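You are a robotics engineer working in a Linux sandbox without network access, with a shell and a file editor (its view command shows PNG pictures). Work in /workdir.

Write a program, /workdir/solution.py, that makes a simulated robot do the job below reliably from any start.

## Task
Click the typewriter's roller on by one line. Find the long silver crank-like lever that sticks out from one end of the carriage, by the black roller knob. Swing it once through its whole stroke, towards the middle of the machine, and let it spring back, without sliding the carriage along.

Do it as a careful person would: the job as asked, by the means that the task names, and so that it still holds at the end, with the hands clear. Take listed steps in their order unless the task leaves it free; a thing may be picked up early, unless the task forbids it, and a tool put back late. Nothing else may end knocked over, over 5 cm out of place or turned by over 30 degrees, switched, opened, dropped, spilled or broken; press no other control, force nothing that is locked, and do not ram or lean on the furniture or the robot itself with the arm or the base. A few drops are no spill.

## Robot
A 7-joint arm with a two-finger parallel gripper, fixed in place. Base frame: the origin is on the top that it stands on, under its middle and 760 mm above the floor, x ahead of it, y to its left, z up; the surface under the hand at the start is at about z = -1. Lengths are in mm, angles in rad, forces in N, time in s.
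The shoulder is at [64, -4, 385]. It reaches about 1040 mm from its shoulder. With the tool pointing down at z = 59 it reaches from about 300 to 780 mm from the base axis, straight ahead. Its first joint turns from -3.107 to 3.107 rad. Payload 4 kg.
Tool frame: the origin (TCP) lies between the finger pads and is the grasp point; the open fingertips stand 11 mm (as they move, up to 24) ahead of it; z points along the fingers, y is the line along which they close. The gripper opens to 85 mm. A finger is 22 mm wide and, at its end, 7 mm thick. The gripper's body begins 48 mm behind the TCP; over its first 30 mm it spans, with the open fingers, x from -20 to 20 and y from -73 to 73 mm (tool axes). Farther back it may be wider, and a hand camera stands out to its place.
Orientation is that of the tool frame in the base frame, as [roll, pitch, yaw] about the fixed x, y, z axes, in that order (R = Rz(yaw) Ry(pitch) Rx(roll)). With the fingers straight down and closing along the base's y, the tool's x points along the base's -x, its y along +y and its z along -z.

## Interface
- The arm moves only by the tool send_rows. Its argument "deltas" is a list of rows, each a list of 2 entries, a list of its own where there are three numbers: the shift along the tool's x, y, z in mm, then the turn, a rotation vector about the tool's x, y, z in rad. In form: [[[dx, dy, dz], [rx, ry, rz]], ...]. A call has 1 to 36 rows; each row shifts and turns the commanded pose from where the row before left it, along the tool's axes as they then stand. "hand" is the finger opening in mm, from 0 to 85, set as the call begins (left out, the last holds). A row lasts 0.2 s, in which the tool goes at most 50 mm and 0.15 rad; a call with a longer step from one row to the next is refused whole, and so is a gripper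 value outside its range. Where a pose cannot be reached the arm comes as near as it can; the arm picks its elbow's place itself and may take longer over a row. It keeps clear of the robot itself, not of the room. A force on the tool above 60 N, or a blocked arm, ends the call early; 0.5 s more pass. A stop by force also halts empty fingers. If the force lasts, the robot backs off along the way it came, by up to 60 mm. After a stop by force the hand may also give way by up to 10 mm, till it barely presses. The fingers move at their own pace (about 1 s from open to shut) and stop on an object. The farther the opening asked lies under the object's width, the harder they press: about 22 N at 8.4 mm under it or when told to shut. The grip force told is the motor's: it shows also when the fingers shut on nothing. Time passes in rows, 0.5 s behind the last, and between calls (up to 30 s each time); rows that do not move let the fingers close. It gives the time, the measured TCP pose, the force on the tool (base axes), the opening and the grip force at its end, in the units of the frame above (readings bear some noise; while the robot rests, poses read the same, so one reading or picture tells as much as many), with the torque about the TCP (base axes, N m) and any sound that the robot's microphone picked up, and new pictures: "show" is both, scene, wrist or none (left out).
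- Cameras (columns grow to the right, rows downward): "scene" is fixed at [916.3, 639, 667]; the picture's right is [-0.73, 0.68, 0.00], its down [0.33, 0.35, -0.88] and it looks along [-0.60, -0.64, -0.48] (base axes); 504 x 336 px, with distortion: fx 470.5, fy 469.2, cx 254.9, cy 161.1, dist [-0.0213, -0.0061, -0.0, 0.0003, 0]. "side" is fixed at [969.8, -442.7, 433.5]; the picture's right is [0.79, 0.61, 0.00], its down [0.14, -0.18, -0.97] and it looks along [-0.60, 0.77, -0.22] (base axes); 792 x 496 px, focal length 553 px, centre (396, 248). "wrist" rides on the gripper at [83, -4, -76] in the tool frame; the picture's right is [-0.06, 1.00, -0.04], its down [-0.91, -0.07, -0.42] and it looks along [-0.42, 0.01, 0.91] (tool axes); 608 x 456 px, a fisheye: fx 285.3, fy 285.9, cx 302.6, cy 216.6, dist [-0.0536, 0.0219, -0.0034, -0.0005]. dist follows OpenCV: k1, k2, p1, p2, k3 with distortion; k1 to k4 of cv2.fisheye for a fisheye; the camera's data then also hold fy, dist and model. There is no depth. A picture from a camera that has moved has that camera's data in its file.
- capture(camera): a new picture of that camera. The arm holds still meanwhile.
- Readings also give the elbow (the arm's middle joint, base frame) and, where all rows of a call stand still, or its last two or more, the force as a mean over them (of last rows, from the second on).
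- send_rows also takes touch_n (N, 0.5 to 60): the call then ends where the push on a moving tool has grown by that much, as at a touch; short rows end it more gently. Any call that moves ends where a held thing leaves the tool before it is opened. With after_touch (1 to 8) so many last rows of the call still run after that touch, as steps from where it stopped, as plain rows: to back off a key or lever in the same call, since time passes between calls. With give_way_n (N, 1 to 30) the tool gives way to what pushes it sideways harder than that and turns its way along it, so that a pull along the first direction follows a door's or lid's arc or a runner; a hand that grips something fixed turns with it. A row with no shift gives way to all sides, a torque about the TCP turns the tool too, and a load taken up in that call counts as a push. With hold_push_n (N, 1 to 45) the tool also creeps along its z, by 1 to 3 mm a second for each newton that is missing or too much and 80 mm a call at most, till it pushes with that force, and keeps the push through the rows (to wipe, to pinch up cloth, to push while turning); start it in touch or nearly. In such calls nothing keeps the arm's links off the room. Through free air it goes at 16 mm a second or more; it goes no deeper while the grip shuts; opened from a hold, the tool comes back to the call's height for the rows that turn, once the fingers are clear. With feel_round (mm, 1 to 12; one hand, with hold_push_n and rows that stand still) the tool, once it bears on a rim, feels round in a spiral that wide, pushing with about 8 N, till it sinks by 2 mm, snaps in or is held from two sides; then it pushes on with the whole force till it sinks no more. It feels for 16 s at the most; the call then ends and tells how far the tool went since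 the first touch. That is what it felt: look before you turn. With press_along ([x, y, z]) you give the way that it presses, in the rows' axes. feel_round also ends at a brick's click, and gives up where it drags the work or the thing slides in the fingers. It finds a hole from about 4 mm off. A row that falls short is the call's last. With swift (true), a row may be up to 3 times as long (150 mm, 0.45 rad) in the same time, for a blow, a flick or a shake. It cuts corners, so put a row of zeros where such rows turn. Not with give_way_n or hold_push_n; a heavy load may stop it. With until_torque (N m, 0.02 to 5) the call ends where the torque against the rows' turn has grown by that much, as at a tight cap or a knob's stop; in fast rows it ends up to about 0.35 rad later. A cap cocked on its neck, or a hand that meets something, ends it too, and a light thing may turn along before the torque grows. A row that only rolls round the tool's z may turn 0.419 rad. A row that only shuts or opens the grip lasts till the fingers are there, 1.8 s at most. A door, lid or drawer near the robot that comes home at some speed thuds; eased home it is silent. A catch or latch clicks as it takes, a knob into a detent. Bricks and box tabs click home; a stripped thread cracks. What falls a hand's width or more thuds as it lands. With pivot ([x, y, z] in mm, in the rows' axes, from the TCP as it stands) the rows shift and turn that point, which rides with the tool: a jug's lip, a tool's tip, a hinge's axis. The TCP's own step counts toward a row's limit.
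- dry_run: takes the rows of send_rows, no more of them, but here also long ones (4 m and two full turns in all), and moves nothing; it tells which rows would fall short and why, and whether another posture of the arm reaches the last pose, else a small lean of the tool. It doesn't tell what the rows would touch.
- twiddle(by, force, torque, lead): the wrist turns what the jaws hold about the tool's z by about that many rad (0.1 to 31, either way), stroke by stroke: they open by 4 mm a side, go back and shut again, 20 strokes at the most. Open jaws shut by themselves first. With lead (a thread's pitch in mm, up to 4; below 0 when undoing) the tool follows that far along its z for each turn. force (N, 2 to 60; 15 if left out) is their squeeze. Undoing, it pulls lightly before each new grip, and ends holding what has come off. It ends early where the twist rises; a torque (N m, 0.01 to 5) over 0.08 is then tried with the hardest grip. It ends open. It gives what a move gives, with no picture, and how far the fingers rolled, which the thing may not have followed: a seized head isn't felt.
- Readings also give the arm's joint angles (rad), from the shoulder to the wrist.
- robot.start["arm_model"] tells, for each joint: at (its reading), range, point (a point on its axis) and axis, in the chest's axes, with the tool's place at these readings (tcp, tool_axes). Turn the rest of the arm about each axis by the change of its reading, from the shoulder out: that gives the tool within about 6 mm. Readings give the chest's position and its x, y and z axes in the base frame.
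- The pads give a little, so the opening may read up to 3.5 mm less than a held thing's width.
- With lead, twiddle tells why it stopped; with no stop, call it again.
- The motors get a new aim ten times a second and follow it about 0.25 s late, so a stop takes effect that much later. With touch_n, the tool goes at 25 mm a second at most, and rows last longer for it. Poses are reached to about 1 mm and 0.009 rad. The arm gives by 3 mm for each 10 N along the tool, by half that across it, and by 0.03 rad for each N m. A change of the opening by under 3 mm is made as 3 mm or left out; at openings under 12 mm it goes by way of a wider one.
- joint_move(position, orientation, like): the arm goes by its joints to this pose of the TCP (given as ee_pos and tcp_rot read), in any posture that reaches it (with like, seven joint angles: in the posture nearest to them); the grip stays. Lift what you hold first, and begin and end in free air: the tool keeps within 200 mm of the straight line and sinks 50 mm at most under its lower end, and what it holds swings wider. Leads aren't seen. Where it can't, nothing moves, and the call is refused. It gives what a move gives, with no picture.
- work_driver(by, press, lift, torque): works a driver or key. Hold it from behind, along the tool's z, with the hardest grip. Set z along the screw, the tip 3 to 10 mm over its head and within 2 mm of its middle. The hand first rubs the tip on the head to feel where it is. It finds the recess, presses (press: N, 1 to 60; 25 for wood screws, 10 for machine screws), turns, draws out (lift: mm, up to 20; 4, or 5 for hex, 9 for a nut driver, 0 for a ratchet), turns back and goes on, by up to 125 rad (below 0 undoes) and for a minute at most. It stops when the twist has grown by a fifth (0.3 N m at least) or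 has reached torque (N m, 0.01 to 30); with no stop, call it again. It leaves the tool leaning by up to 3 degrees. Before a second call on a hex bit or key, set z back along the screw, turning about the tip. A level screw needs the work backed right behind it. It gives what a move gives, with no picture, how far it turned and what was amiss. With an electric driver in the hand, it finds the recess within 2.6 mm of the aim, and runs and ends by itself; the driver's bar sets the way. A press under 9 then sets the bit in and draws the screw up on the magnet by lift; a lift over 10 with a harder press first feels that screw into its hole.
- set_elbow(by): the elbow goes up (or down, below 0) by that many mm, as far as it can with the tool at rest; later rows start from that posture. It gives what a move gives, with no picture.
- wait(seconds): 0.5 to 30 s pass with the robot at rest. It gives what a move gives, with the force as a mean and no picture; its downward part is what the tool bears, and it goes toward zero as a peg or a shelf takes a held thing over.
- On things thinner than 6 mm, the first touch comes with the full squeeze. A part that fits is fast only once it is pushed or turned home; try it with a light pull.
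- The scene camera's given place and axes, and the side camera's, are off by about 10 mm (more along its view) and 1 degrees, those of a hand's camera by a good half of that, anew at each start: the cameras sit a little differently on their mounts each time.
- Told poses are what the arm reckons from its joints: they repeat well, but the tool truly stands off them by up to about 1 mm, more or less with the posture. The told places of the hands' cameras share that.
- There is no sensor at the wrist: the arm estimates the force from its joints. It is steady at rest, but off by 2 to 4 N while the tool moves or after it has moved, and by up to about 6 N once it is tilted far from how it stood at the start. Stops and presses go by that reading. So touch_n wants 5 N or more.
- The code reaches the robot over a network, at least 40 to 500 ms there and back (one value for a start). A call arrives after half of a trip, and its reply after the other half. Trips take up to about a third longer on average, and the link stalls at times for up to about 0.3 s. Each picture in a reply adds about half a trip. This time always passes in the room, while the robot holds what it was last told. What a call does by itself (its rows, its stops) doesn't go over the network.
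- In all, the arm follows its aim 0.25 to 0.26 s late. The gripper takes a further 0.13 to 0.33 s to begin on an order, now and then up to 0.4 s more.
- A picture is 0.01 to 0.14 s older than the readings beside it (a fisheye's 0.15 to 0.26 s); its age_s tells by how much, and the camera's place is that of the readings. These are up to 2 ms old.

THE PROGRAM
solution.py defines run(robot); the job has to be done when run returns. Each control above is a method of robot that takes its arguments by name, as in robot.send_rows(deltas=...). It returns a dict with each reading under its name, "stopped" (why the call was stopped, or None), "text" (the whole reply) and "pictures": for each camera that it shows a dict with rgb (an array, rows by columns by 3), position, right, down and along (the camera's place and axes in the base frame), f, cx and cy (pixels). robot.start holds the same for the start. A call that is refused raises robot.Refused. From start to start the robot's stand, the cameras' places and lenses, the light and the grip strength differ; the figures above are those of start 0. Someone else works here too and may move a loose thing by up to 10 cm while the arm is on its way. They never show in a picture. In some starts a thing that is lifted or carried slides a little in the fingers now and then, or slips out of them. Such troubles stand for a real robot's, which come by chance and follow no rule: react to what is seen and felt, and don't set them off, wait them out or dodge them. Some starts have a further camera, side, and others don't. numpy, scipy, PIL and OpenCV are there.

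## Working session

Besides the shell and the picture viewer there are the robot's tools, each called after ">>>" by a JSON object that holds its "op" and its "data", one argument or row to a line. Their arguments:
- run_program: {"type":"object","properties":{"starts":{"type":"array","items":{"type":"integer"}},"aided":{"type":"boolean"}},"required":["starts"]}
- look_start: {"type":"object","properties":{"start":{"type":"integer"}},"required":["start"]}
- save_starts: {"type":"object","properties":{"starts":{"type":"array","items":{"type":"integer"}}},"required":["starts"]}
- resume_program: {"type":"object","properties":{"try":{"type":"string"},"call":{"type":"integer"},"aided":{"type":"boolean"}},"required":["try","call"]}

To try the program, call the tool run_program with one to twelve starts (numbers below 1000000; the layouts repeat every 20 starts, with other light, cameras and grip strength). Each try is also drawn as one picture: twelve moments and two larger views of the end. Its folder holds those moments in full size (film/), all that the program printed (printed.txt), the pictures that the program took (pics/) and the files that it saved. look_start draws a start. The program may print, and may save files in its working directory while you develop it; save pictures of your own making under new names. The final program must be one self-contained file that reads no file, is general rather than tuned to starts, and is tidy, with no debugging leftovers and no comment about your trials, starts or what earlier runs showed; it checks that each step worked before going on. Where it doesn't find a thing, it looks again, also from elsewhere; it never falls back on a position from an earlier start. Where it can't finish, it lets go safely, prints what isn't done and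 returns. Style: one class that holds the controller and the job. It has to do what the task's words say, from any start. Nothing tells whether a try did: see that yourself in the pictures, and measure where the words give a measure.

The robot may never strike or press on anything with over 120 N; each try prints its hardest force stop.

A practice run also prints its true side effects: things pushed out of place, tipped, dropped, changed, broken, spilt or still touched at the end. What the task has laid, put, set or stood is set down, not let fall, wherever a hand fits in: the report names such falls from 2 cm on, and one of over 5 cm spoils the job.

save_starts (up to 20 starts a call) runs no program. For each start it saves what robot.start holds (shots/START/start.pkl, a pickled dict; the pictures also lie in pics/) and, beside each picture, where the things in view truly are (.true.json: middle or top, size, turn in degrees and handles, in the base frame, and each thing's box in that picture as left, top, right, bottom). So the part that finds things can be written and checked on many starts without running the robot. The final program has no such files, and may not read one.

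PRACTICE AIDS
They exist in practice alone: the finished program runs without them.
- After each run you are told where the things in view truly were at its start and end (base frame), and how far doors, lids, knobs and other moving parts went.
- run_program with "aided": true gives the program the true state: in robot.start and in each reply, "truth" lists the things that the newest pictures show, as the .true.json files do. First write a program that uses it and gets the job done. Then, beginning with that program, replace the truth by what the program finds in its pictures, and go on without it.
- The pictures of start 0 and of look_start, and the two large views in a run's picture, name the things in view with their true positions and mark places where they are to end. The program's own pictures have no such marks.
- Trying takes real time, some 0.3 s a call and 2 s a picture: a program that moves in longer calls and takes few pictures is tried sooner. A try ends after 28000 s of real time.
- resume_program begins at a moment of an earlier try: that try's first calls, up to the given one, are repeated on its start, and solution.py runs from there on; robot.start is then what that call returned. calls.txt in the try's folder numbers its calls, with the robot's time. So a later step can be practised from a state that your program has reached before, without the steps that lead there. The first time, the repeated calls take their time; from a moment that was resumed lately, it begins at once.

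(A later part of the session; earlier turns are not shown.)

>>> {"op": "run_program", "data": {
  "starts": [20010,31111,42212,53313,64414,75515,86616,97717,108818,219919]
}}

```text
start 20010: the program ran to its end; ended at 73 s after 37 calls; force stops 0; side effects: none; picture: runs/023_start20010/film.png
truly, at the start (base frame, mm): carriage return lever middle [619.0, 91.0, 141.0], turned to -0.0 degrees (shut 0.0, open 30.0); carriage middle [548.0, -75.0, 101.0], slid to -59.0 (shut -102.0, open 101.0); ribbon cover lid middle [464.0, -77.0, 174.0], turned to 88.2 degrees (shut 0.0, open 89.0); paper bail middle [525.0, -60.0, 130.0], turned to -0.0 degrees (shut 0.0, open 70.0); line end margin stop middle [476.0, -185.0, 142.0], slid to 0.0 (shut 0.0, open 51.0); thin ribbon spool middle [516.0, 0.0, 110.0], turned to -0.0 degrees (shut 0.0, open 360.0); platen knob middle [530.0, -58.0, 109.0], turned to 0.0 degrees (shut 0.0, open 360.0); thin spool ribbon middle [504.0, -47.0, 105.0], turned to -0.0 degrees (shut 0.0, open 10.0); ribbon carrier middle [473.0, -86.0, 101.0], slid to -0.0 (shut 0.0, open 12.0); paper release lever middle [463.0, -179.0, 130.0], turned to 0.0 degrees (shut 0.0, open 26.0); paper guide middle [619.0, -8.0, 128.0], slid to 12.0 (shut 0.0, open 30.0); full spool ribbon middle [439.0, -121.0, 105.0], turned to -0.0 degrees (shut 0.0, open 10.0); line start margin stop middle [647.0, 8.0, 142.0], slid to 0.0 (shut 0.0, open 51.0); letter q type bar middle [493.0, -12.0, 87.0], turned to 0.1 degrees (shut 0.0, open 131.0); letter a type bar middle [490.0, -12.0, 85.0], turned to 0.1 degrees (shut 0.0, open 131.0); full ribbon spool middle [393.0, -137.0, 110.0], turned to 0.0 degrees (shut 0.0, open 360.0)
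truly, at the end (base frame, mm): carriage return lever middle [619.0, 93.0, 141.0], turned to -0.0 degrees (shut 0.0, open 30.0); carriage middle [549.0, -74.0, 101.0], slid to -59.0 (shut -102.0, open 101.0); line start margin stop middle [647.0, 10.0, 143.0], slid to 0.0 (shut 0.0, open 51.0); carriage release lever middle [644.0, 25.0, 130.0], turned to -0.0 degrees (shut 0.0, open 16.0); paper guide middle [620.0, -6.0, 128.0], slid to 12.0 (shut 0.0, open 30.0); thin ribbon spool middle [517.0, 1.0, 110.0], turned to 0.0 degrees (shut 0.0, open 360.0); touch control lever middle [486.0, 38.0, 94.0], slid to 9.0 (shut 0.0, open 40.0); paper bail middle [526.0, -58.0, 130.0], turned to -0.0 degrees (shut 0.0, open 70.0); platen knob middle [531.0, -56.0, 109.0], turned to 15.0 degrees (shut 0.0, open 360.0); ribbon cover lid middle [465.0, -76.0, 174.0], turned to 88.4 degrees (shut 0.0, open 89.0); letter q type bar middle [493.0, -11.0, 87.0], turned to 0.2 degrees (shut 0.0, open 131.0); thin spool ribbon middle [505.0, -46.0, 105.0], turned to -0.0 degrees (shut 0.0, open 10.0); letter a type bar middle [491.0, -11.0, 85.0], turned to 0.2 degrees (shut 0.0, open 131.0); two type bar middle [488.0, -12.0, 83.0], turned to 0.2 degrees (shut 0.0, open 130.0); letter z type bar middle [485.0, -12.0, 81.0], turned to 0.2 degrees (shut 0.0, open 129.0); letter w type bar middle [482.0, -13.0, 79.0], turned to 0.2 degrees (shut 0.0, open 129.0)
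truly, parts that move: carriage return lever turns from 0 (shut) to 30 (open) degrees: -0 at the start, -0 to 30 on the way, -0 at the end; carriage slides from -102 (shut) to 101 (open) mm: -59 at the start, -59 to -59 on the way, -59 at the end; ribbon cover lid turns from 0 (shut) to 89 (open) degrees: 88.2 at the start, 88.2 to 88.4 on the way, 88.4 at the end; paper bail turns from 0 (shut) to 70 (open) degrees: -0 at the start, -0 to -0 on the way, -0 at the end; line end margin stop slides from 0 (shut) to 51 (open) mm: 0 at the start, 0 to 0 on the way, 0 at the end; thin ribbon spool turns from 0 (shut) to 360 (open) degrees: -0 at the start, -0 to -0 on the way, 0 at the end; platen knob turns from 0 (shut) to 360 (open) degrees: 0 at the start, 0 to 15 on the way, 15 at the end; thin spool ribbon turns from 0 (shut) to 10 (open) degrees: -0 at the start, -0 to -0 on the way, -0 at the end
Done: the lever met its stop and is back at rest, and no slide of the carriage is seen.

start 31111: the program ran to its end; ended at 67 s after 36 calls; force stops 0; side effects: none; picture: runs/023_start31111/film.png
truly, at the start (base frame, mm): carriage return lever middle [634.0, 15.0, 139.0], turned to -0.0 degrees (shut 0.0, open 30.0); carriage middle [548.0, -144.0, 99.0], slid to -59.0 (shut -102.0, open 101.0); ribbon cover lid middle [463.0, -138.0, 172.0], turned to 88.2 degrees (shut 0.0, open 89.0); line end margin stop middle [466.0, -246.0, 140.0], slid to 0.0 (shut 0.0, open 51.0); paper bail middle [526.0, -126.0, 128.0], turned to -0.0 degrees (shut 0.0, open 70.0); paper release lever middle [453.0, -239.0, 128.0], turned to 0.0 degrees (shut 0.0, open 26.0); full ribbon spool middle [388.0, -191.0, 108.0], turned to 0.0 degrees (shut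 0.0, open 360.0); full spool ribbon middle [435.0, -179.0, 103.0], turned to -0.0 degrees (shut 0.0, open 10.0); platen knob middle [531.0, -125.0, 106.0], turned to 0.0 degrees (shut 0.0, open 360.0); thin ribbon spool middle [523.0, -66.0, 108.0], turned to -0.0 degrees (shut 0.0, open 360.0); type basket middle [453.0, -126.0, 77.0], slid to 0.0 (shut 0.0, open 6.0); period type bar middle [405.0, -151.0, 74.0], turned to 0.1 degrees (shut 0.0, open 128.0); zero type bar middle [406.0, -148.0, 72.0], turned to 0.1 degrees (shut 0.0, open 127.0); letter l type bar middle [407.0, -145.0, 71.0], turned to 0.1 degrees (shut 0.0, open 126.0); paper guide middle [624.0, -83.0, 125.0], slid to 12.0 (shut 0.0, open 30.0); letter o type bar middle [408.0, -141.0, 70.0], turned to 0.1 degrees (shut 0.0, open 125.0)
truly, at the end (base frame, mm): carriage return lever middle [634.0, 18.0, 139.0], turned to -0.0 degrees (shut 0.0, open 30.0); carriage middle [550.0, -142.0, 99.0], slid to -59.0 (shut -102.0, open 101.0); line start margin stop middle [655.0, -66.0, 140.0], slid to 0.0 (shut 0.0, open 51.0); carriage release lever middle [653.0, -52.0, 128.0], turned to -0.0 degrees (shut 0.0, open 16.0); paper guide middle [626.0, -80.0, 125.0], slid to 12.0 (shut 0.0, open 30.0); thin ribbon spool middle [524.0, -64.0, 108.0], turned to -0.0 degrees (shut 0.0, open 360.0); touch control lever middle [497.0, -25.0, 91.0], slid to 9.0 (shut 0.0, open 40.0); paper bail middle [528.0, -124.0, 128.0], turned to -0.0 degrees (shut 0.0, open 70.0); platen knob middle [533.0, -123.0, 106.0], turned to 15.0 degrees (shut 0.0, open 360.0); ribbon cover lid middle [466.0, -137.0, 172.0], turned to 88.4 degrees (shut 0.0, open 89.0); backspace key middle [475.0, 10.0, 60.0], slid to -0.0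 (shut 0.0, open 13.0); two key middle [459.0, -5.0, 59.0], slid to -0.0 (shut 0.0, open 13.0); letter q key middle [454.0, 14.0, 50.0], slid to -0.0 (shut 0.0, open 13.0); three key middle [445.0, -18.0, 59.0], slid to -0.0 (shut 0.0, open 13.0); shift lock key middle [456.0, 32.0, 43.0], slid to -0.0 (shut 0.0, open 13.0); letter r type bar middle [463.0, -84.0, 66.0], turned to 0.1 degrees (shut 0.0, open 123.0)
truly, parts that move: carriage return lever turns from 0 (shut) to 30 (open) degrees: -0 at the start, -0 to 30 on the way, -0 at the end; carriage slides from -102 (shut) to 101 (open) mm: -59 at the start, -59 to -59 on the way, -59 at the end; ribbon cover lid turns from 0 (shut) to 89 (open) degrees: 88.2 at the start, 88.2 to 88.4 on the way, 88.4 at the end; line end margin stop slides from 0 (shut) to 51 (open) mm: 0 at the start, 0 to 0 on the way, 0 at the end; paper bail turns from 0 (shut) to 70 (open) degrees: -0 at the start, -0 to -0 on the way, -0 at the end; paper release lever turns from 0 (shut) to 26 (open) degrees: 0 at the start, 0 to 0 on the way, 0 at the end; full ribbon spool turns from 0 (shut) to 360 (open) degrees: 0 at the start, 0 to 0 on the way, 0 at the end; full spool ribbon turns from 0 (shut) to 10 (open) degrees: -0 at the start, -0 to -0 on the way, -0 at the end
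Done: the lever met its stop and is back at rest, and no slide of the carriage is seen.

start 42212: the program ran to its end; ended at 79 s after 37 calls; force stops 0; side effects: none; picture: runs/023_start42212/film.png
truly, at the start (base frame, mm): carriage return lever middle [494.0, 453.0, 137.0], turned to -0.0 degrees (shut 0.0, open 30.0); carriage middle [535.0, 277.0, 97.0], slid to -59.0 (shut -102.0, open 101.0); paperback middle [293.0, 518.0, 84.0], turned 42.0 degrees; backspace key middle [379.0, 342.0, 58.0], slid to -0.0 (shut 0.0, open 13.0); wide shift key middle [329.0, 344.0, 35.0], slid to -0.0 (shut 0.0, open 13.0); shift lock key middle [350.0, 347.0, 41.0], slid to -0.0 (shut 0.0, open 13.0); letter q key middle [361.0, 332.0, 49.0], slid to -0.0 (shut 0.0, open 13.0); two key middle [376.0, 321.0, 57.0], slid to -0.0 (shut 0.0, open 13.0); letter a key middle [346.0, 327.0, 41.0], slid to -0.0 (shut 0.0, open 13.0); letter w key middle [359.0, 313.0, 49.0], slid to -0.0 (shut 0.0, open 13.0); letter z key middle [331.0, 321.0, 34.0], slid to -0.0 (shut 0.0, open 13.0); three key middle [375.0, 302.0, 57.0], slid to -0.0 (shut 0.0, open 13.0); letter s key middle [344.0, 309.0, 41.0], slid to -0.0 (shut 0.0, open 13.0); letter e key middle [357.0, 295.0, 49.0], slid to -0.0 (shut 0.0, open 13.0); ribbon cover lid middle [468.0, 225.0, 170.0], turned to 88.2 degrees (shut 0.0, open 89.0); letter x key middle [329.0, 303.0, 34.0], slid to -0.0 (shut 0.0, open 13.0)
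truly, at the end (base frame, mm): carriage return lever middle [493.0, 456.0, 137.0], turned to -0.0 degrees (shut 0.0, open 30.0); carriage middle [536.0, 281.0, 97.0], slid to -59.0 (shut -102.0, open 101.0); line start margin stop middle [565.0, 407.0, 138.0], slid to 0.0 (shut 0.0, open 51.0); carriage release lever middle [554.0, 416.0, 126.0], turned to -0.0 degrees (shut 0.0, open 16.0); paper guide middle [553.0, 377.0, 123.0], slid to 12.0 (shut 0.0, open 30.0); thin ribbon spool middle [465.0, 322.0, 106.0], turned to 0.0 degrees (shut 0.0, open 360.0); touch control lever middle [419.0, 333.0, 90.0], slid to 9.0 (shut 0.0, open 40.0); paper bail middle [508.0, 279.0, 126.0], turned to -0.0 degrees (shut 0.0, open 70.0); platen knob middle [511.0, 284.0, 104.0], turned to 15.0 degrees (shut 0.0, open 360.0); ribbon cover lid middle [470.0, 228.0, 170.0], turned to 88.5 degrees (shut 0.0, open 89.0); thin spool ribbon middle [484.0, 277.0, 101.0], turned to -0.0 degrees (shut 0.0, open 10.0); letter a type bar middle [452.0, 296.0, 81.0], turned to 0.2 degrees (shut 0.0, open 131.0); two type bar middle [450.0, 294.0, 79.0], turned to 0.2 degrees (shut 0.0, open 130.0); letter z type bar middle [448.0, 292.0, 77.0], turned to 0.2 degrees (shut 0.0, open 129.0); backspace key middle [380.0, 344.0, 58.0], slid to -0.0 (shut 0.0, open 13.0); letter w type bar middle [446.0, 290.0, 75.0], turned to 0.2 degrees (shut 0.0, open 129.0)
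truly, parts that move: carriage return lever turns from 0 (shut) to 30 (open) degrees: -0 at the start, -0 to 30 on the way, -0 at the end; carriage slides from -102 (shut) to 101 (open) mm: -59 at the start, -59 to -59 on the way, -59 at the end; backspace key slides from 0 (shut) to 13 (open) mm: -0 at the start, -0 to -0 on the way, -0 at the end; wide shift key slides from 0 (shut) to 13 (open) mm: -0 at the start, -0 to -0 on the way, -0 at the end; shift lock key slides from 0 (shut) to 13 (open) mm: -0 at the start, -0 to -0 on the way, -0 at the end; letter q key slides from 0 (shut) to 13 (open) mm: -0 at the start, -0 to -0 on the way, -0 at the end; two key slides from 0 (shut) to 13 (open) mm: -0 at the start, -0 to -0 on the way, -0 at the end; letter a key slides from 0 (shut) to 13 (open) mm: -0 at the start, -0 to -0 on the way, -0 at the end
Done: the lever met its stop and is back at rest, and no slide of the carriage is seen.

start 53313: the program ran to its end; ended at 70 s after 37 calls; force stops 0; side effects: none; picture: runs/023_start53313/film.png
truly, at the start (base frame, mm): carriage return lever middle [-5.0, -583.0, 135.0], turned to -0.0 degrees (shut 0.0, open 30.0); carriage middle [-170.0, -511.0, 95.0], slid to -59.0 (shut -102.0, open 101.0)
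truly, at the end (base frame, mm): carriage return lever middle [-3.0, -585.0, 135.0], turned to -0.0 degrees (shut 0.0, open 30.0); carriage middle [-168.0, -513.0, 95.0], slid to -59.0 (shut -102.0, open 101.0); line start margin stop middle [-85.0, -612.0, 136.0], slid to 0.0 (shut 0.0, open 51.0); carriage release lever middle [-71.0, -609.0, 124.0], turned to -0.0 degrees (shut 0.0, open 16.0); paper guide middle [-102.0, -584.0, 121.0], slid to 12.0 (shut 0.0, open 30.0); thin ribbon spool middle [-93.0, -481.0, 104.0], turned to -0.0 degrees (shut 0.0, open 360.0); touch control lever middle [-57.0, -451.0, 88.0], slid to 9.0 (shut 0.0, open 40.0); paper bail middle [-153.0, -490.0, 124.0], turned to -0.0 degrees (shut 0.0, open 70.0); platen knob middle [-151.0, -495.0, 102.0], turned to 15.0 degrees (shut 0.0, open 360.0); ribbon cover lid middle [-170.0, -429.0, 168.0], turned to 88.4 degrees (shut 0.0, open 89.0); backspace key middle [-24.0, -426.0, 56.0], slid to -0.0 (shut 0.0, open 13.0); reed bundle middle [-93.0, -797.0, 150.0], turned 171.0 degrees; two key middle [-39.0, -412.0, 55.0], slid to -0.0 (shut 0.0, open 13.0); letter q key middle [-21.0, -406.0, 46.0], slid to -0.0 (shut 0.0, open 13.0); three key middle [-53.0, -399.0, 55.0], slid to -0.0 (shut 0.0, open 13.0); shift lock key middle [-3.0, -406.0, 39.0], slid to -0.0 (shut 0.0, open 13.0)
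truly, parts that move: carriage return lever turns from 0 (shut) to 30 (open) degrees: -0 at the start, -0 to 30 on the way, -0 at the end; carriage slides from -102 (shut) to 101 (open) mm: -59 at the start, -59 to -59 on the way, -59 at the end; ribbon cover lid turns from 0 (shut) to 89 (open) degrees: 88.2 at the start, 88.2 to 88.4 on the way, 88.4 at the end; paper bail turns from 0 (shut) to 70 (open) degrees: -0 at the start, -0 to -0 on the way, -0 at the end; thin ribbon spool turns from 0 (shut) to 360 (open) degrees: -0 at the start, -0 to -0 on the way, -0 at the end; thin spool ribbon turns from 0 (shut) to 10 (open) degrees: -0 at the start, -0 to -0 on the way, -0 at the end; platen knob turns from 0 (shut) to 360 (open) degrees: 0 at the start, 0 to 15 on the way, 15 at the end; ribbon carrier slides from 0 (shut) to 12 (open) mm: -0 at the start, -0 to -0 on the way, -0 at the end
Done: the lever met its stop and is back at rest, and no slide of the carriage is seen.

start 64414: the program ran to its end; ended at 72 s after 41 calls; force stops 0; side effects: none; picture: runs/023_start64414/film.png
truly, at the start (base frame, mm): carriage return lever middle [422.0, 463.0, 136.0], turned to -0.0 degrees (shut 0.0, open 30.0); carriage middle [496.0, 298.0, 96.0], slid to -59.0 (shut -102.0, open 101.0); ribbon cover lid middle [440.0, 234.0, 169.0], turned to 88.2 degrees (shut 0.0, open 89.0); line end margin stop middle [527.0, 170.0, 137.0], slid to 0.0 (shut 0.0, open 51.0); paper release lever middle [514.0, 165.0, 125.0], turned to 0.0 degrees (shut 0.0, open 26.0); full ribbon spool middle [435.0, 142.0, 106.0], turned to 0.0 degrees (shut 0.0, open 360.0); full spool ribbon middle [455.0, 187.0, 100.0], turned to -0.0 degrees (shut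 0.0, open 10.0); paper bail middle [469.0, 291.0, 125.0], turned to -0.0 degrees (shut 0.0, open 70.0); ribbon carrier middle [452.0, 236.0, 96.0], slid to -0.0 (shut 0.0, open 12.0); platen knob middle [470.0, 296.0, 104.0], turned to 0.0 degrees (shut 0.0, open 360.0); thin spool ribbon middle [445.0, 285.0, 100.0], turned to -0.0 degrees (shut 0.0, open 10.0); letter p type bar middle [416.0, 177.0, 73.0], turned to 0.1 degrees (shut 0.0, open 129.0); type basket middle [424.0, 233.0, 74.0], slid to 0.0 (shut 0.0, open 6.0); letter o type bar middle [408.0, 188.0, 67.0], turned to 0.1 degrees (shut 0.0, open 125.0); thin ribbon spool middle [419.0, 325.0, 106.0], turned to -0.0 degrees (shut 0.0, open 360.0); comma type bar middle [407.0, 191.0, 66.0], turned to 0.1 degrees (shut 0.0, open 125.0)
truly, at the end (base frame, mm): carriage return lever middle [420.0, 464.0, 136.0], turned to -0.0 degrees (shut 0.0, open 30.0); carriage middle [495.0, 300.0, 96.0], slid to -59.0 (shut -102.0, open 101.0); line start margin stop middle [500.0, 429.0, 138.0], slid to 0.0 (shut 0.0, open 51.0); carriage release lever middle [487.0, 436.0, 125.0], turned to -0.0 degrees (shut 0.0, open 16.0); paper guide middle [493.0, 397.0, 123.0], slid to 12.0 (shut 0.0, open 30.0); thin ribbon spool middle [418.0, 327.0, 106.0], turned to 0.0 degrees (shut 0.0, open 360.0); touch control lever middle [370.0, 329.0, 89.0], slid to 9.0 (shut 0.0, open 40.0); paper bail middle [468.0, 293.0, 125.0], turned to -0.0 degrees (shut 0.0, open 70.0); platen knob middle [470.0, 298.0, 104.0], turned to 15.0 degrees (shut 0.0, open 360.0); ribbon cover lid middle [440.0, 236.0, 169.0], turned to 88.4 degrees (shut 0.0, open 89.0); thin spool ribbon middle [444.0, 286.0, 100.0], turned to -0.0 degrees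 (shut 0.0, open 10.0); letter q type bar middle [411.0, 301.0, 82.0], turned to 0.2 degrees (shut 0.0, open 131.0); letter a type bar middle [409.0, 299.0, 80.0], turned to 0.2 degrees (shut 0.0, open 131.0); two type bar middle [408.0, 297.0, 78.0], turned to 0.2 degrees (shut 0.0, open 130.0); letter z type bar middle [406.0, 294.0, 76.0], turned to 0.2 degrees (shut 0.0, open 129.0); letter w type bar middle [405.0, 292.0, 74.0], turned to 0.2 degrees (shut 0.0, open 129.0)
truly, parts that move: carriage return lever turns from 0 (shut) to 30 (open) degrees: -0 at the start, -0 to 30 on the way, -0 at the end; carriage slides from -102 (shut) to 101 (open) mm: -59 at the start, -59 to -59 on the way, -59 at the end; ribbon cover lid turns from 0 (shut) to 89 (open) degrees: 88.2 at the start, 88.2 to 88.4 on the way, 88.4 at the end; line end margin stop slides from 0 (shut) to 51 (open) mm: 0 at the start, 0 to 0 on the way, 0 at the end; paper release lever turns from 0 (shut) to 26 (open) degrees: 0 at the start, 0 to 0 on the way, 0 at the end; full ribbon spool turns from 0 (shut) to 360 (open) degrees: 0 at the start, 0 to 0 on the way, 0 at the end; full spool ribbon turns from 0 (shut) to 10 (open) degrees: -0 at the start, -0 to -0 on the way, -0 at the end; paper bail turns from 0 (shut) to 70 (open) degrees: -0 at the start, -0 to -0 on the way, -0 at the end
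Done: the lever met its stop and is back at rest, and no slide of the carriage is seen.

start 75515: the program ran to its end; ended at 59 s after 37 calls; force stops 0; side effects: none; picture: runs/023_start75515/film.png
truly, at the start (base frame, mm): carriage return lever middle [614.0, 86.0, 138.0], turned to -0.0 degrees (shut 0.0, open 30.0); carriage middle [547.0, -82.0, 98.0], slid to -59.0 (shut -102.0, open 101.0); ribbon cover lid middle [463.0, -87.0, 171.0], turned to 88.2 degrees (shut 0.0, open 89.0); line end margin stop middle [478.0, -194.0, 139.0], slid to 0.0 (shut 0.0, open 51.0); paper release lever middle [465.0, -188.0, 127.0], turned to 0.0 degrees (shut 0.0, open 26.0); full ribbon spool middle [394.0, -148.0, 108.0], turned to 0.0 degrees (shut 0.0, open 360.0); full spool ribbon middle [440.0, -130.0, 102.0], turned to -0.0 degrees (shut 0.0, open 10.0); paper bail middle [524.0, -67.0, 127.0], turned to -0.0 degrees (shut 0.0, open 70.0); ribbon carrier middle [472.0, -95.0, 98.0], slid to -0.0 (shut 0.0, open 12.0); platen knob middle [528.0, -65.0, 106.0], turned to 0.0 degrees (shut 0.0, open 360.0); thin spool ribbon middle [502.0, -55.0, 102.0], turned to -0.0 degrees (shut 0.0, open 10.0); type basket middle [451.0, -76.0, 76.0], slid to 0.0 (shut 0.0, open 6.0); thin ribbon spool middle [513.0, -8.0, 108.0], turned to -0.0 degrees (shut 0.0, open 360.0); letter n type bar middle [422.0, -66.0, 62.0], turned to 0.1 degrees (shut 0.0, open 120.0); seven type bar middle [425.0, -62.0, 62.0], turned to 0.1 degrees (shut 0.0, open 120.0); letter h type bar middle [427.0, -59.0, 62.0], turned to 0.1 degrees (shut 0.0, open 120.0)
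truly, at the end (base frame, mm): carriage return lever middle [614.0, 88.0, 138.0], turned to -0.0 degrees (shut 0.0, open 30.0); carriage middle [549.0, -80.0, 98.0], slid to -59.0 (shut -102.0, open 101.0); line start margin stop middle [644.0, 6.0, 140.0], slid to 0.0 (shut 0.0, open 51.0); carriage release lever middle [640.0, 21.0, 127.0], turned to -0.0 degrees (shut 0.0, open 16.0); paper guide middle [617.0, -11.0, 125.0], slid to 12.0 (shut 0.0, open 30.0); thin ribbon spool middle [514.0, -6.0, 108.0], turned to -0.0 degrees (shut 0.0, open 360.0); touch control lever middle [482.0, 29.0, 91.0], slid to 9.0 (shut 0.0, open 40.0); paper bail middle [525.0, -66.0, 127.0], turned to -0.0 degrees (shut 0.0, open 70.0); platen knob middle [530.0, -64.0, 106.0], turned to 15.0 degrees (shut 0.0, open 360.0); ribbon cover lid middle [464.0, -85.0, 171.0], turned to 88.4 degrees (shut 0.0, open 89.0); thin spool ribbon middle [504.0, -54.0, 102.0], turned to -0.0 degrees (shut 0.0, open 10.0); letter q type bar middle [491.0, -19.0, 84.0], turned to 0.2 degrees (shut 0.0, open 131.0); backspace key middle [456.0, 61.0, 59.0], slid to -0.0 (shut 0.0, open 13.0); two key middle [442.0, 45.0, 59.0], slid to -0.0 (shut 0.0, open 13.0); letter q key middle [436.0, 63.0, 50.0], slid to -0.0 (shut 0.0, open 13.0); three key middle [430.0, 31.0, 59.0], slid to -0.0 (shut 0.0, open 13.0)
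truly, parts that move: carriage return lever turns from 0 (shut) to 30 (open) degrees: -0 at the start, -0 to 30 on the way, -0 at the end; carriage slides from -102 (shut) to 101 (open) mm: -59 at the start, -59 to -59 on the way, -59 at the end; ribbon cover lid turns from 0 (shut) to 89 (open) degrees: 88.2 at the start, 88.2 to 88.4 on the way, 88.4 at the end; line end margin stop slides from 0 (shut) to 51 (open) mm: 0 at the start, 0 to 0 on the way, 0 at the end; paper release lever turns from 0 (shut) to 26 (open) degrees: 0 at the start, 0 to 0 on the way, 0 at the end; full ribbon spool turns from 0 (shut) to 360 (open) degrees: 0 at the start, 0 to 0 on the way, 0 at the end; full spool ribbon turns from 0 (shut) to 10 (open) degrees: -0 at the start, -0 to -0 on the way, -0 at the end; paper bail turns from 0 (shut) to 70 (open) degrees: -0 at the start, -0 to -0 on the way, -0 at the end
Done: the lever met its stop and is back at rest, and no slide of the carriage is seen.

start 86616: the program ran to its end; ended at 70 s after 37 calls; force stops 0; side effects: none; picture: runs/023_start86616/film.png
truly, at the start (base frame, mm): carriage return lever middle [627.0, 27.0, 142.0], turned to -0.0 degrees (shut 0.0, open 30.0); carriage middle [544.0, -133.0, 103.0], slid to -59.0 (shut -102.0, open 101.0); ribbon cover lid middle [460.0, -129.0, 175.0], turned to 88.2 degrees (shut 0.0, open 89.0); thin ribbon spool middle [518.0, -55.0, 112.0], turned to -0.0 degrees (shut 0.0, open 360.0); paper bail middle [522.0, -116.0, 131.0], turned to -0.0 degrees (shut 0.0, open 70.0); thin spool ribbon middle [502.0, -102.0, 106.0], turned to -0.0 degrees (shut 0.0, open 10.0); ribbon carrier middle [468.0, -138.0, 102.0], slid to -0.0 (shut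 0.0, open 12.0); four key middle [425.0, -23.0, 63.0], slid to -0.0 (shut 0.0, open 13.0); three key middle [439.0, -10.0, 63.0], slid to -0.0 (shut 0.0, open 13.0); five key middle [412.0, -36.0, 63.0], slid to -0.0 (shut 0.0, open 13.0); platen knob middle [527.0, -114.0, 110.0], turned to 0.0 degrees (shut 0.0, open 360.0); two key middle [452.0, 3.0, 63.0], slid to -0.0 (shut 0.0, open 13.0); full ribbon spool middle [385.0, -183.0, 112.0], turned to 0.0 degrees (shut 0.0, open 360.0); six key middle [398.0, -49.0, 63.0], slid to -0.0 (shut 0.0, open 13.0); backspace key middle [468.0, 18.0, 63.0], slid to -0.0 (shut 0.0, open 13.0); full spool ribbon middle [432.0, -170.0, 106.0], turned to -0.0 degrees (shut 0.0, open 10.0)
truly, at the end (base frame, mm): carriage return lever middle [629.0, 30.0, 142.0], turned to -0.0 degrees (shut 0.0, open 30.0); carriage middle [547.0, -131.0, 103.0], slid to -59.0 (shut -102.0, open 101.0); line start margin stop middle [651.0, -54.0, 144.0], slid to 0.0 (shut 0.0, open 51.0); carriage release lever middle [648.0, -40.0, 131.0], turned to -0.0 degrees (shut 0.0, open 16.0); paper guide middle [622.0, -69.0, 129.0], slid to 12.0 (shut 0.0, open 30.0); thin ribbon spool middle [520.0, -54.0, 112.0], turned to -0.0 degrees (shut 0.0, open 360.0); touch control lever middle [492.0, -15.0, 95.0], slid to 9.0 (shut 0.0, open 40.0); paper bail middle [525.0, -114.0, 131.0], turned to -0.0 degrees (shut 0.0, open 70.0); platen knob middle [530.0, -112.0, 110.0], turned to 15.0 degrees (shut 0.0, open 360.0); ribbon cover lid middle [463.0, -127.0, 175.0], turned to 88.4 degrees (shut 0.0, open 89.0); thin spool ribbon middle [505.0, -100.0, 106.0], turned to -0.0 degrees (shut 0.0, open 10.0); backspace key middle [469.0, 19.0,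 63.0], slid to -0.0 (shut 0.0, open 13.0); two key middle [454.0, 4.0, 63.0], slid to -0.0 (shut 0.0, open 13.0); letter q key middle [449.0, 23.0, 54.0], slid to -0.0 (shut 0.0, open 13.0); three key middle [440.0, -9.0, 63.0], slid to -0.0 (shut 0.0, open 13.0); shift lock key middle [450.0, 41.0, 47.0], slid to -0.0 (shut 0.0, open 13.0)
truly, parts that move: carriage return lever turns from 0 (shut) to 30 (open) degrees: -0 at the start, -0 to 30 on the way, -0 at the end; carriage slides from -102 (shut) to 101 (open) mm: -59 at the start, -59 to -59 on the way, -59 at the end; ribbon cover lid turns from 0 (shut) to 89 (open) degrees: 88.2 at the start, 88.2 to 88.4 on the way, 88.4 at the end; thin ribbon spool turns from 0 (shut) to 360 (open) degrees: -0 at the start, -0 to -0 on the way, -0 at the end; paper bail turns from 0 (shut) to 70 (open) degrees: -0 at the start, -0 to -0 on the way, -0 at the end; thin spool ribbon turns from 0 (shut) to 10 (open) degrees: -0 at the start, -0 to -0 on the way, -0 at the end; ribbon carrier slides from 0 (shut) to 12 (open) mm: -0 at the start, -0 to -0 on the way, -0 at the end; four key slides from 0 (shut) to 13 (open) mm: -0 at the start, -0 to -0 on the way, -0 at the end
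Done: the lever met its stop and is back at rest, and no slide of the carriage is seen.

start 97717: the program ran to its end; ended at 77 s after 37 calls; force stops 0; side effects: none; picture: runs/023_start97717/film.png
truly, at the start (base frame, mm): carriage return lever middle [496.0, 452.0, 135.0], turned to -0.0 degrees (shut 0.0, open 30.0); carriage middle [545.0, 279.0, 95.0], slid to -59.0 (shut -102.0, open 101.0); line end margin stop middle [558.0, 148.0, 135.0], slid to 0.0 (shut 0.0, open 51.0); ribbon cover lid middle [480.0, 224.0, 168.0], turned to 88.2 degrees (shut 0.0, open 89.0); paper release lever middle [543.0, 145.0, 123.0], turned to 0.0 degrees (shut 0.0, open 26.0); full ribbon spool middle [463.0, 133.0, 104.0], turned to 0.0 degrees (shut 0.0, open 360.0); full spool ribbon middle [489.0, 175.0, 99.0], turned to -0.0 degrees (shut 0.0, open 10.0); ribbon colour selector middle [386.0, 147.0, 83.0], slid to 0.0 (shut 0.0, open 16.0); tab key middle [376.0, 125.0, 56.0], slid to -0.0 (shut 0.0, open 13.0); hyphen key middle [376.0, 148.0, 55.0], slid to -0.0 (shut 0.0, open 13.0); paper bail middle [517.0, 276.0, 123.0], turned to -0.0 degrees (shut 0.0, open 70.0); zero key middle [377.0, 166.0, 55.0], slid to -0.0 (shut 0.0, open 13.0); half key middle [359.0, 140.0, 46.0], slid to -0.0 (shut 0.0, open 13.0); type basket middle [465.0, 225.0, 72.0], slid to 0.0 (shut 0.0, open 6.0); margin release key middle [348.0, 121.0, 42.0], slid to -0.0 (shut 0.0, open 13.0); nine key middle [378.0, 185.0, 55.0], slid to -0.0 (shut 0.0, open 13.0)
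truly, at the end (base frame, mm): carriage return lever middle [496.0, 454.0, 135.0], turned to -0.0 degrees (shut 0.0, open 30.0); carriage middle [545.0, 280.0, 95.0], slid to -59.0 (shut -102.0, open 101.0); line start margin stop middle [570.0, 407.0, 136.0], slid to 0.0 (shut 0.0, open 51.0); carriage release lever middle [558.0, 416.0, 123.0], turned to -0.0 degrees (shut 0.0, open 16.0); paper guide middle [558.0, 377.0, 121.0], slid to 12.0 (shut 0.0, open 30.0); thin ribbon spool middle [473.0, 318.0, 104.0], turned to -0.0 degrees (shut 0.0, open 360.0); touch control lever middle [426.0, 328.0, 87.0], slid to 9.0 (shut 0.0, open 40.0); paper bail middle [518.0, 278.0, 123.0], turned to -0.0 degrees (shut 0.0, open 70.0); platen knob middle [520.0, 282.0, 102.0], turned to 15.0 degrees (shut 0.0, open 360.0); thin spool ribbon middle [493.0, 274.0, 99.0], turned to -0.0 degrees (shut 0.0, open 10.0); ribbon cover lid middle [481.0, 225.0, 168.0], turned to 88.4 degrees (shut 0.0, open 89.0); backspace key middle [386.0, 338.0, 55.0], slid to -0.0 (shut 0.0, open 13.0); paperback middle [299.0, 547.0, 81.0], turned 136.0 degrees; two key middle [385.0, 316.0, 55.0], slid to -0.0 (shut 0.0, open 13.0); letter d type bar middle [447.0, 272.0, 65.0], turned to 0.1 degrees (shut 0.0, open 125.0); letter q key middle [369.0, 326.0, 46.0], slid to -0.0 (shut 0.0, open 13.0)
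truly, parts that move: carriage return lever turns from 0 (shut) to 30 (open) degrees: -0 at the start, -0 to 30 on the way, -0 at the end; carriage slides from -102 (shut) to 101 (open) mm: -59 at the start, -59 to -59 on the way, -59 at the end; line end margin stop slides from 0 (shut) to 51 (open) mm: 0 at the start, 0 to 0 on the way, 0 at the end; ribbon cover lid turns from 0 (shut) to 89 (open) degrees: 88.2 at the start, 88.2 to 88.4 on the way, 88.4 at the end; paper release lever turns from 0 (shut) to 26 (open) degrees: 0 at the start, 0 to 0 on the way, 0 at the end; full ribbon spool turns from 0 (shut) to 360 (open) degrees: 0 at the start, 0 to 0 on the way, 0 at the end; full spool ribbon turns from 0 (shut) to 10 (open) degrees: -0 at the start, -0 to -0 on the way, -0 at the end; ribbon colour selector slides from 0 (shut) to 16 (open) mm: 0 at the start, 0 to 0 on the way, 0 at the end
Done: the lever met its stop and is back at rest, and no slide of the carriage is seen.

start 108818: the program ran to its end; ended at 67 s after 37 calls; force stops 0; side effects: none; picture: runs/023_start108818/film.png
truly, at the start (base frame, mm): carriage return lever middle [-8.0, -588.0, 138.0], turned to -0.0 degrees (shut 0.0, open 30.0); carriage middle [-174.0, -518.0, 99.0], slid to -59.0 (shut -102.0, open 101.0); wide shift key middle [1.0, -391.0, 36.0], slid to -0.0 (shut 0.0, open 13.0)
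truly, at the end (base frame, mm): carriage return lever middle [-6.0, -588.0, 138.0], turned to -0.0 degrees (shut 0.0, open 30.0); carriage middle [-173.0, -519.0, 99.0], slid to -59.0 (shut -102.0, open 101.0); line start margin stop middle [-88.0, -617.0, 140.0], slid to 0.0 (shut 0.0, open 51.0); carriage release lever middle [-74.0, -613.0, 127.0], turned to -0.0 degrees (shut 0.0, open 16.0); paper guide middle [-105.0, -589.0, 125.0], slid to 12.0 (shut 0.0, open 30.0); thin ribbon spool middle [-98.0, -486.0, 108.0], turned to -0.0 degrees (shut 0.0, open 360.0); touch control lever middle [-62.0, -455.0, 91.0], slid to 9.0 (shut 0.0, open 40.0); paper bail middle [-158.0, -496.0, 127.0], turned to -0.0 degrees (shut 0.0, open 70.0); platen knob middle [-156.0, -500.0, 106.0], turned to 15.0 degrees (shut 0.0, open 360.0); thin spool ribbon middle [-145.0, -475.0, 102.0], turned to -0.0 degrees (shut 0.0, open 10.0); ribbon cover lid middle [-176.0, -435.0, 171.0], turned to 88.4 degrees (shut 0.0, open 89.0); letter a type bar middle [-111.0, -460.0, 82.0], turned to 0.2 degrees (shut 0.0, open 131.0); two type bar middle [-112.0, -457.0, 80.0], turned to 0.2 degrees (shut 0.0, open 130.0); letter z type bar middle [-112.0, -454.0, 78.0], turned to 0.2 degrees (shut 0.0, open 129.0); backspace key middle [-30.0, -430.0, 59.0], slid to -0.0 (shut 0.0, open 13.0); letter w type bar middle [-113.0, -452.0, 77.0], turned to 0.2 degrees (shut 0.0, open 129.0)
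truly, parts that move: carriage return lever turns from 0 (shut) to 30 (open) degrees: -0 at the start, -0 to 30 on the way, -0 at the end; carriage slides from -102 (shut) to 101 (open) mm: -59 at the start, -59 to -59 on the way, -59 at the end; wide shift key slides from 0 (shut) to 13 (open) mm: -0 at the start, -0 to -0 on the way, -0 at the end; ribbon cover lid turns from 0 (shut) to 89 (open) degrees: 88.2 at the start, 88.2 to 88.4 on the way, 88.4 at the end; paper bail turns from 0 (shut) to 70 (open) degrees: -0 at the start, -0 to -0 on the way, -0 at the end; thin ribbon spool turns from 0 (shut) to 360 (open) degrees: -0 at the start, -0 to -0 on the way, -0 at the end; thin spool ribbon turns from 0 (shut) to 10 (open) degrees: -0 at the start, -0 to -0 on the way, -0 at the end; platen knob turns from 0 (shut) to 360 (open) degrees: 0 at the start, 0 to 15 on the way, 15 at the end
Done: the lever met its stop and is back at rest, and no slide of the carriage is seen.

start 219919: the program ran to its end; ended at 59 s after 38 calls; force stops 0; side effects: none; picture: runs/023_start219919/film.png
truly, at the start (base frame, mm): carriage return lever middle [-29.0, -584.0, 142.0], turned to -0.0 degrees (shut 0.0, open 30.0); carriage middle [-193.0, -509.0, 102.0], slid to -59.0 (shut -102.0, open 101.0); ribbon cover lid middle [-193.0, -424.0, 175.0], turned to 88.2 degrees (shut 0.0, open 89.0); paper bail middle [-177.0, -486.0, 131.0], turned to -0.0 degrees (shut 0.0, open 70.0); thin ribbon spool middle [-117.0, -478.0, 111.0], turned to -0.0 degrees (shut 0.0, open 360.0); thin spool ribbon middle [-164.0, -465.0, 106.0], turned to -0.0 degrees (shut 0.0, open 10.0); platen knob middle [-176.0, -491.0, 109.0], turned to 0.0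 degrees (shut 0.0, open 360.0); ribbon carrier middle [-202.0, -433.0, 102.0], slid to -0.0 (shut 0.0, open 12.0); two type bar middle [-129.0, -449.0, 84.0], turned to 0.1 degrees (shut 0.0, open 130.0); letter z type bar middle [-130.0, -446.0, 82.0], turned to 0.1 degrees (shut 0.0, open 129.0); letter w type bar middle [-131.0, -444.0, 80.0], turned to 0.1 degrees (shut 0.0, open 129.0); letter s type bar middle [-131.0, -441.0, 78.0], turned to 0.1 degrees (shut 0.0, open 128.0); full ribbon spool middle [-251.0, -352.0, 111.0], turned to 0.0 degrees (shut 0.0, open 360.0); paper guide middle [-129.0, -581.0, 128.0], slid to 12.0 (shut 0.0, open 30.0); three type bar middle [-132.0, -438.0, 77.0], turned to 0.1 degrees (shut 0.0, open 127.0); line start margin stop middle [-113.0, -609.0, 143.0], slid to 0.0 (shut 0.0, open 51.0)
truly, at the end (base frame, mm): carriage return lever middle [-27.0, -584.0, 142.0], turned to -0.0 degrees (shut 0.0, open 30.0); carriage middle [-192.0, -511.0, 102.0], slid to -59.0 (shut -102.0, open 101.0); line start margin stop middle [-110.0, -611.0, 143.0], slid to 0.0 (shut 0.0, open 51.0); carriage release lever middle [-96.0, -608.0, 130.0], turned to -0.0 degrees (shut 0.0, open 16.0); paper guide middle [-126.0, -583.0, 128.0], slid to 12.0 (shut 0.0, open 30.0); thin ribbon spool middle [-116.0, -480.0, 111.0], turned to 0.0 degrees (shut 0.0, open 360.0); touch control lever middle [-79.0, -450.0, 94.0], slid to 9.0 (shut 0.0, open 40.0); paper bail middle [-176.0, -488.0, 131.0], turned to -0.0 degrees (shut 0.0, open 70.0); platen knob middle [-174.0, -493.0, 109.0], turned to 15.0 degrees (shut 0.0, open 360.0); ribbon cover lid middle [-193.0, -427.0, 175.0], turned to 88.4 degrees (shut 0.0, open 89.0); thin spool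 ribbon middle [-163.0, -467.0, 106.0], turned to -0.0 degrees (shut 0.0, open 10.0); two type bar middle [-129.0, -451.0, 84.0], turned to 0.2 degrees (shut 0.0, open 130.0); letter z type bar middle [-129.0, -448.0, 82.0], turned to 0.2 degrees (shut 0.0, open 129.0); backspace key middle [-46.0, -426.0, 63.0], slid to -0.0 (shut 0.0, open 13.0); letter w type bar middle [-130.0, -445.0, 80.0], turned to 0.2 degrees (shut 0.0, open 129.0); letter s type bar middle [-130.0, -442.0, 78.0], turned to 0.1 degrees (shut 0.0, open 128.0)
truly, parts that move: carriage return lever turns from 0 (shut) to 30 (open) degrees: -0 at the start, -0 to 30 on the way, -0 at the end; carriage slides from -102 (shut) to 101 (open) mm: -59 at the start, -59 to -59 on the way, -59 at the end; ribbon cover lid turns from 0 (shut) to 89 (open) degrees: 88.2 at the start, 88.2 to 88.4 on the way, 88.4 at the end; paper bail turns from 0 (shut) to 70 (open) degrees: -0 at the start, -0 to -0 on the way, -0 at the end; thin ribbon spool turns from 0 (shut) to 360 (open) degrees: -0 at the start, -0 to -0 on the way, 0 at the end; thin spool ribbon turns from 0 (shut) to 10 (open) degrees: -0 at the start, -0 to -0 on the way, -0 at the end; platen knob turns from 0 (shut) to 360 (open) degrees: 0 at the start, 0 to 15 on the way, 15 at the end; ribbon carrier slides from 0 (shut) to 12 (open) mm: -0 at the start, -0 to -0 on the way, -0 at the end
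Done: the lever met its stop and is back at rest, and no slide of the carriage is seen.
```

View /workdir/runs/022_start3101/film.png

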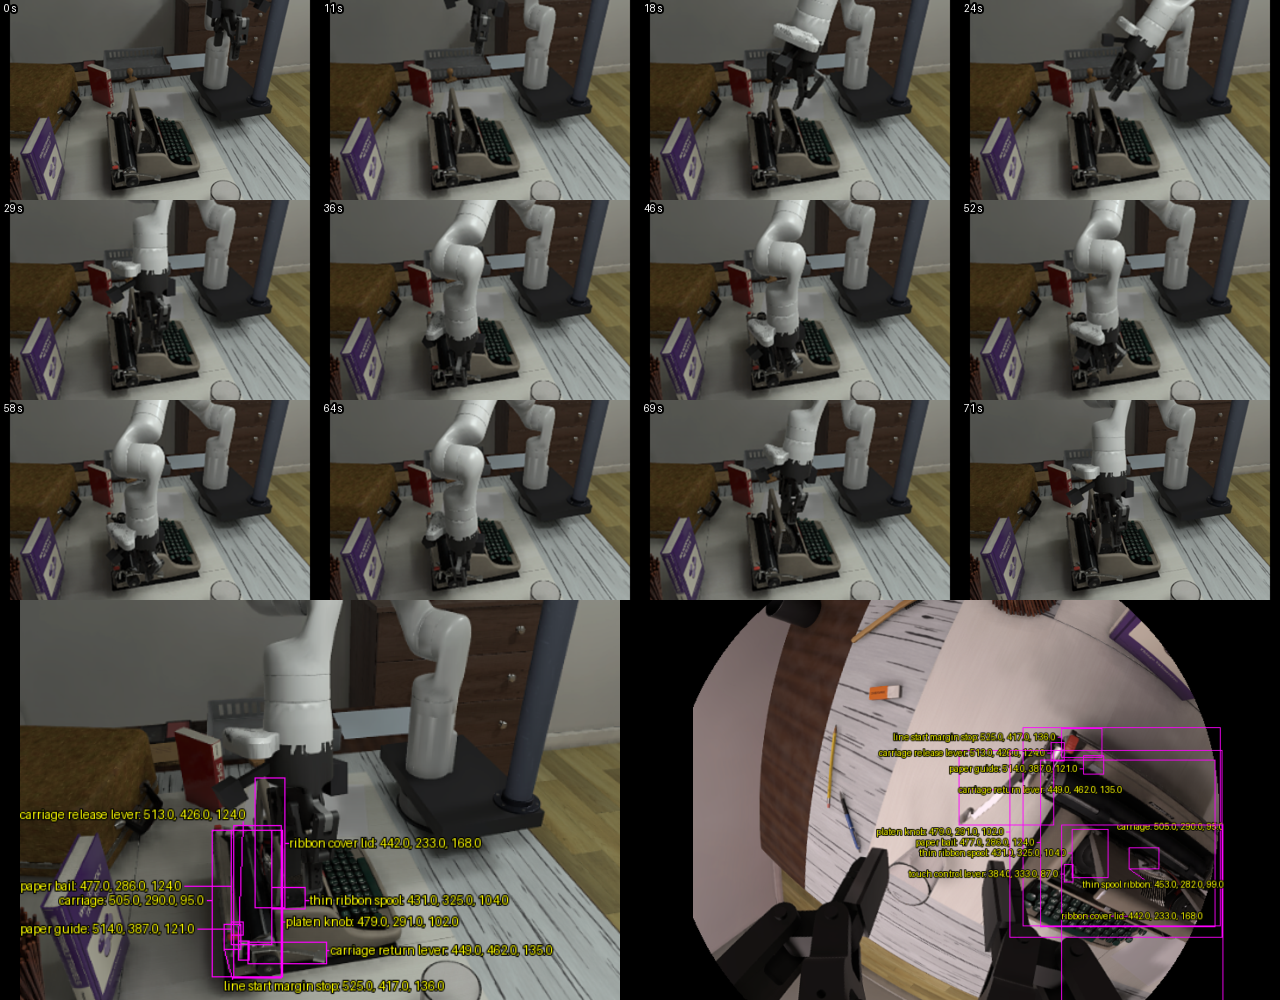

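```bash
cd /workdir && cmp solution.py w/main.py && echo same && python3 -c "import solution" && ls -l --time-style=full-iso solution.py runs/022_start2000/printed.txt && grep -ciE 'truth|pickle|open\(|debug' solution.py; cat runs/02[23]_*/printed.txt | sort | uniq -c
```

```text
same
-rw-r--r-- 1 agent agent    88 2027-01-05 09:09:24.721506144 +0000 runs/022_start2000/printed.txt
-rw-r--r-- 1 agent agent 25223 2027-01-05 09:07:14.636211303 +0000 solution.py
0
     20 Done: the lever met its stop and is back at rest, and no slide of the carriage is seen.
```

```bash
cd /workdir && cmp solution.py w/main.py && echo identical && python3 -m py_compile solution.py && echo compiles && wc -l solution.py && grep -n -i -E "truth|open\(|debug|pickle" solution.py || true
```

```text
identical
compiles
538 solution.py
```

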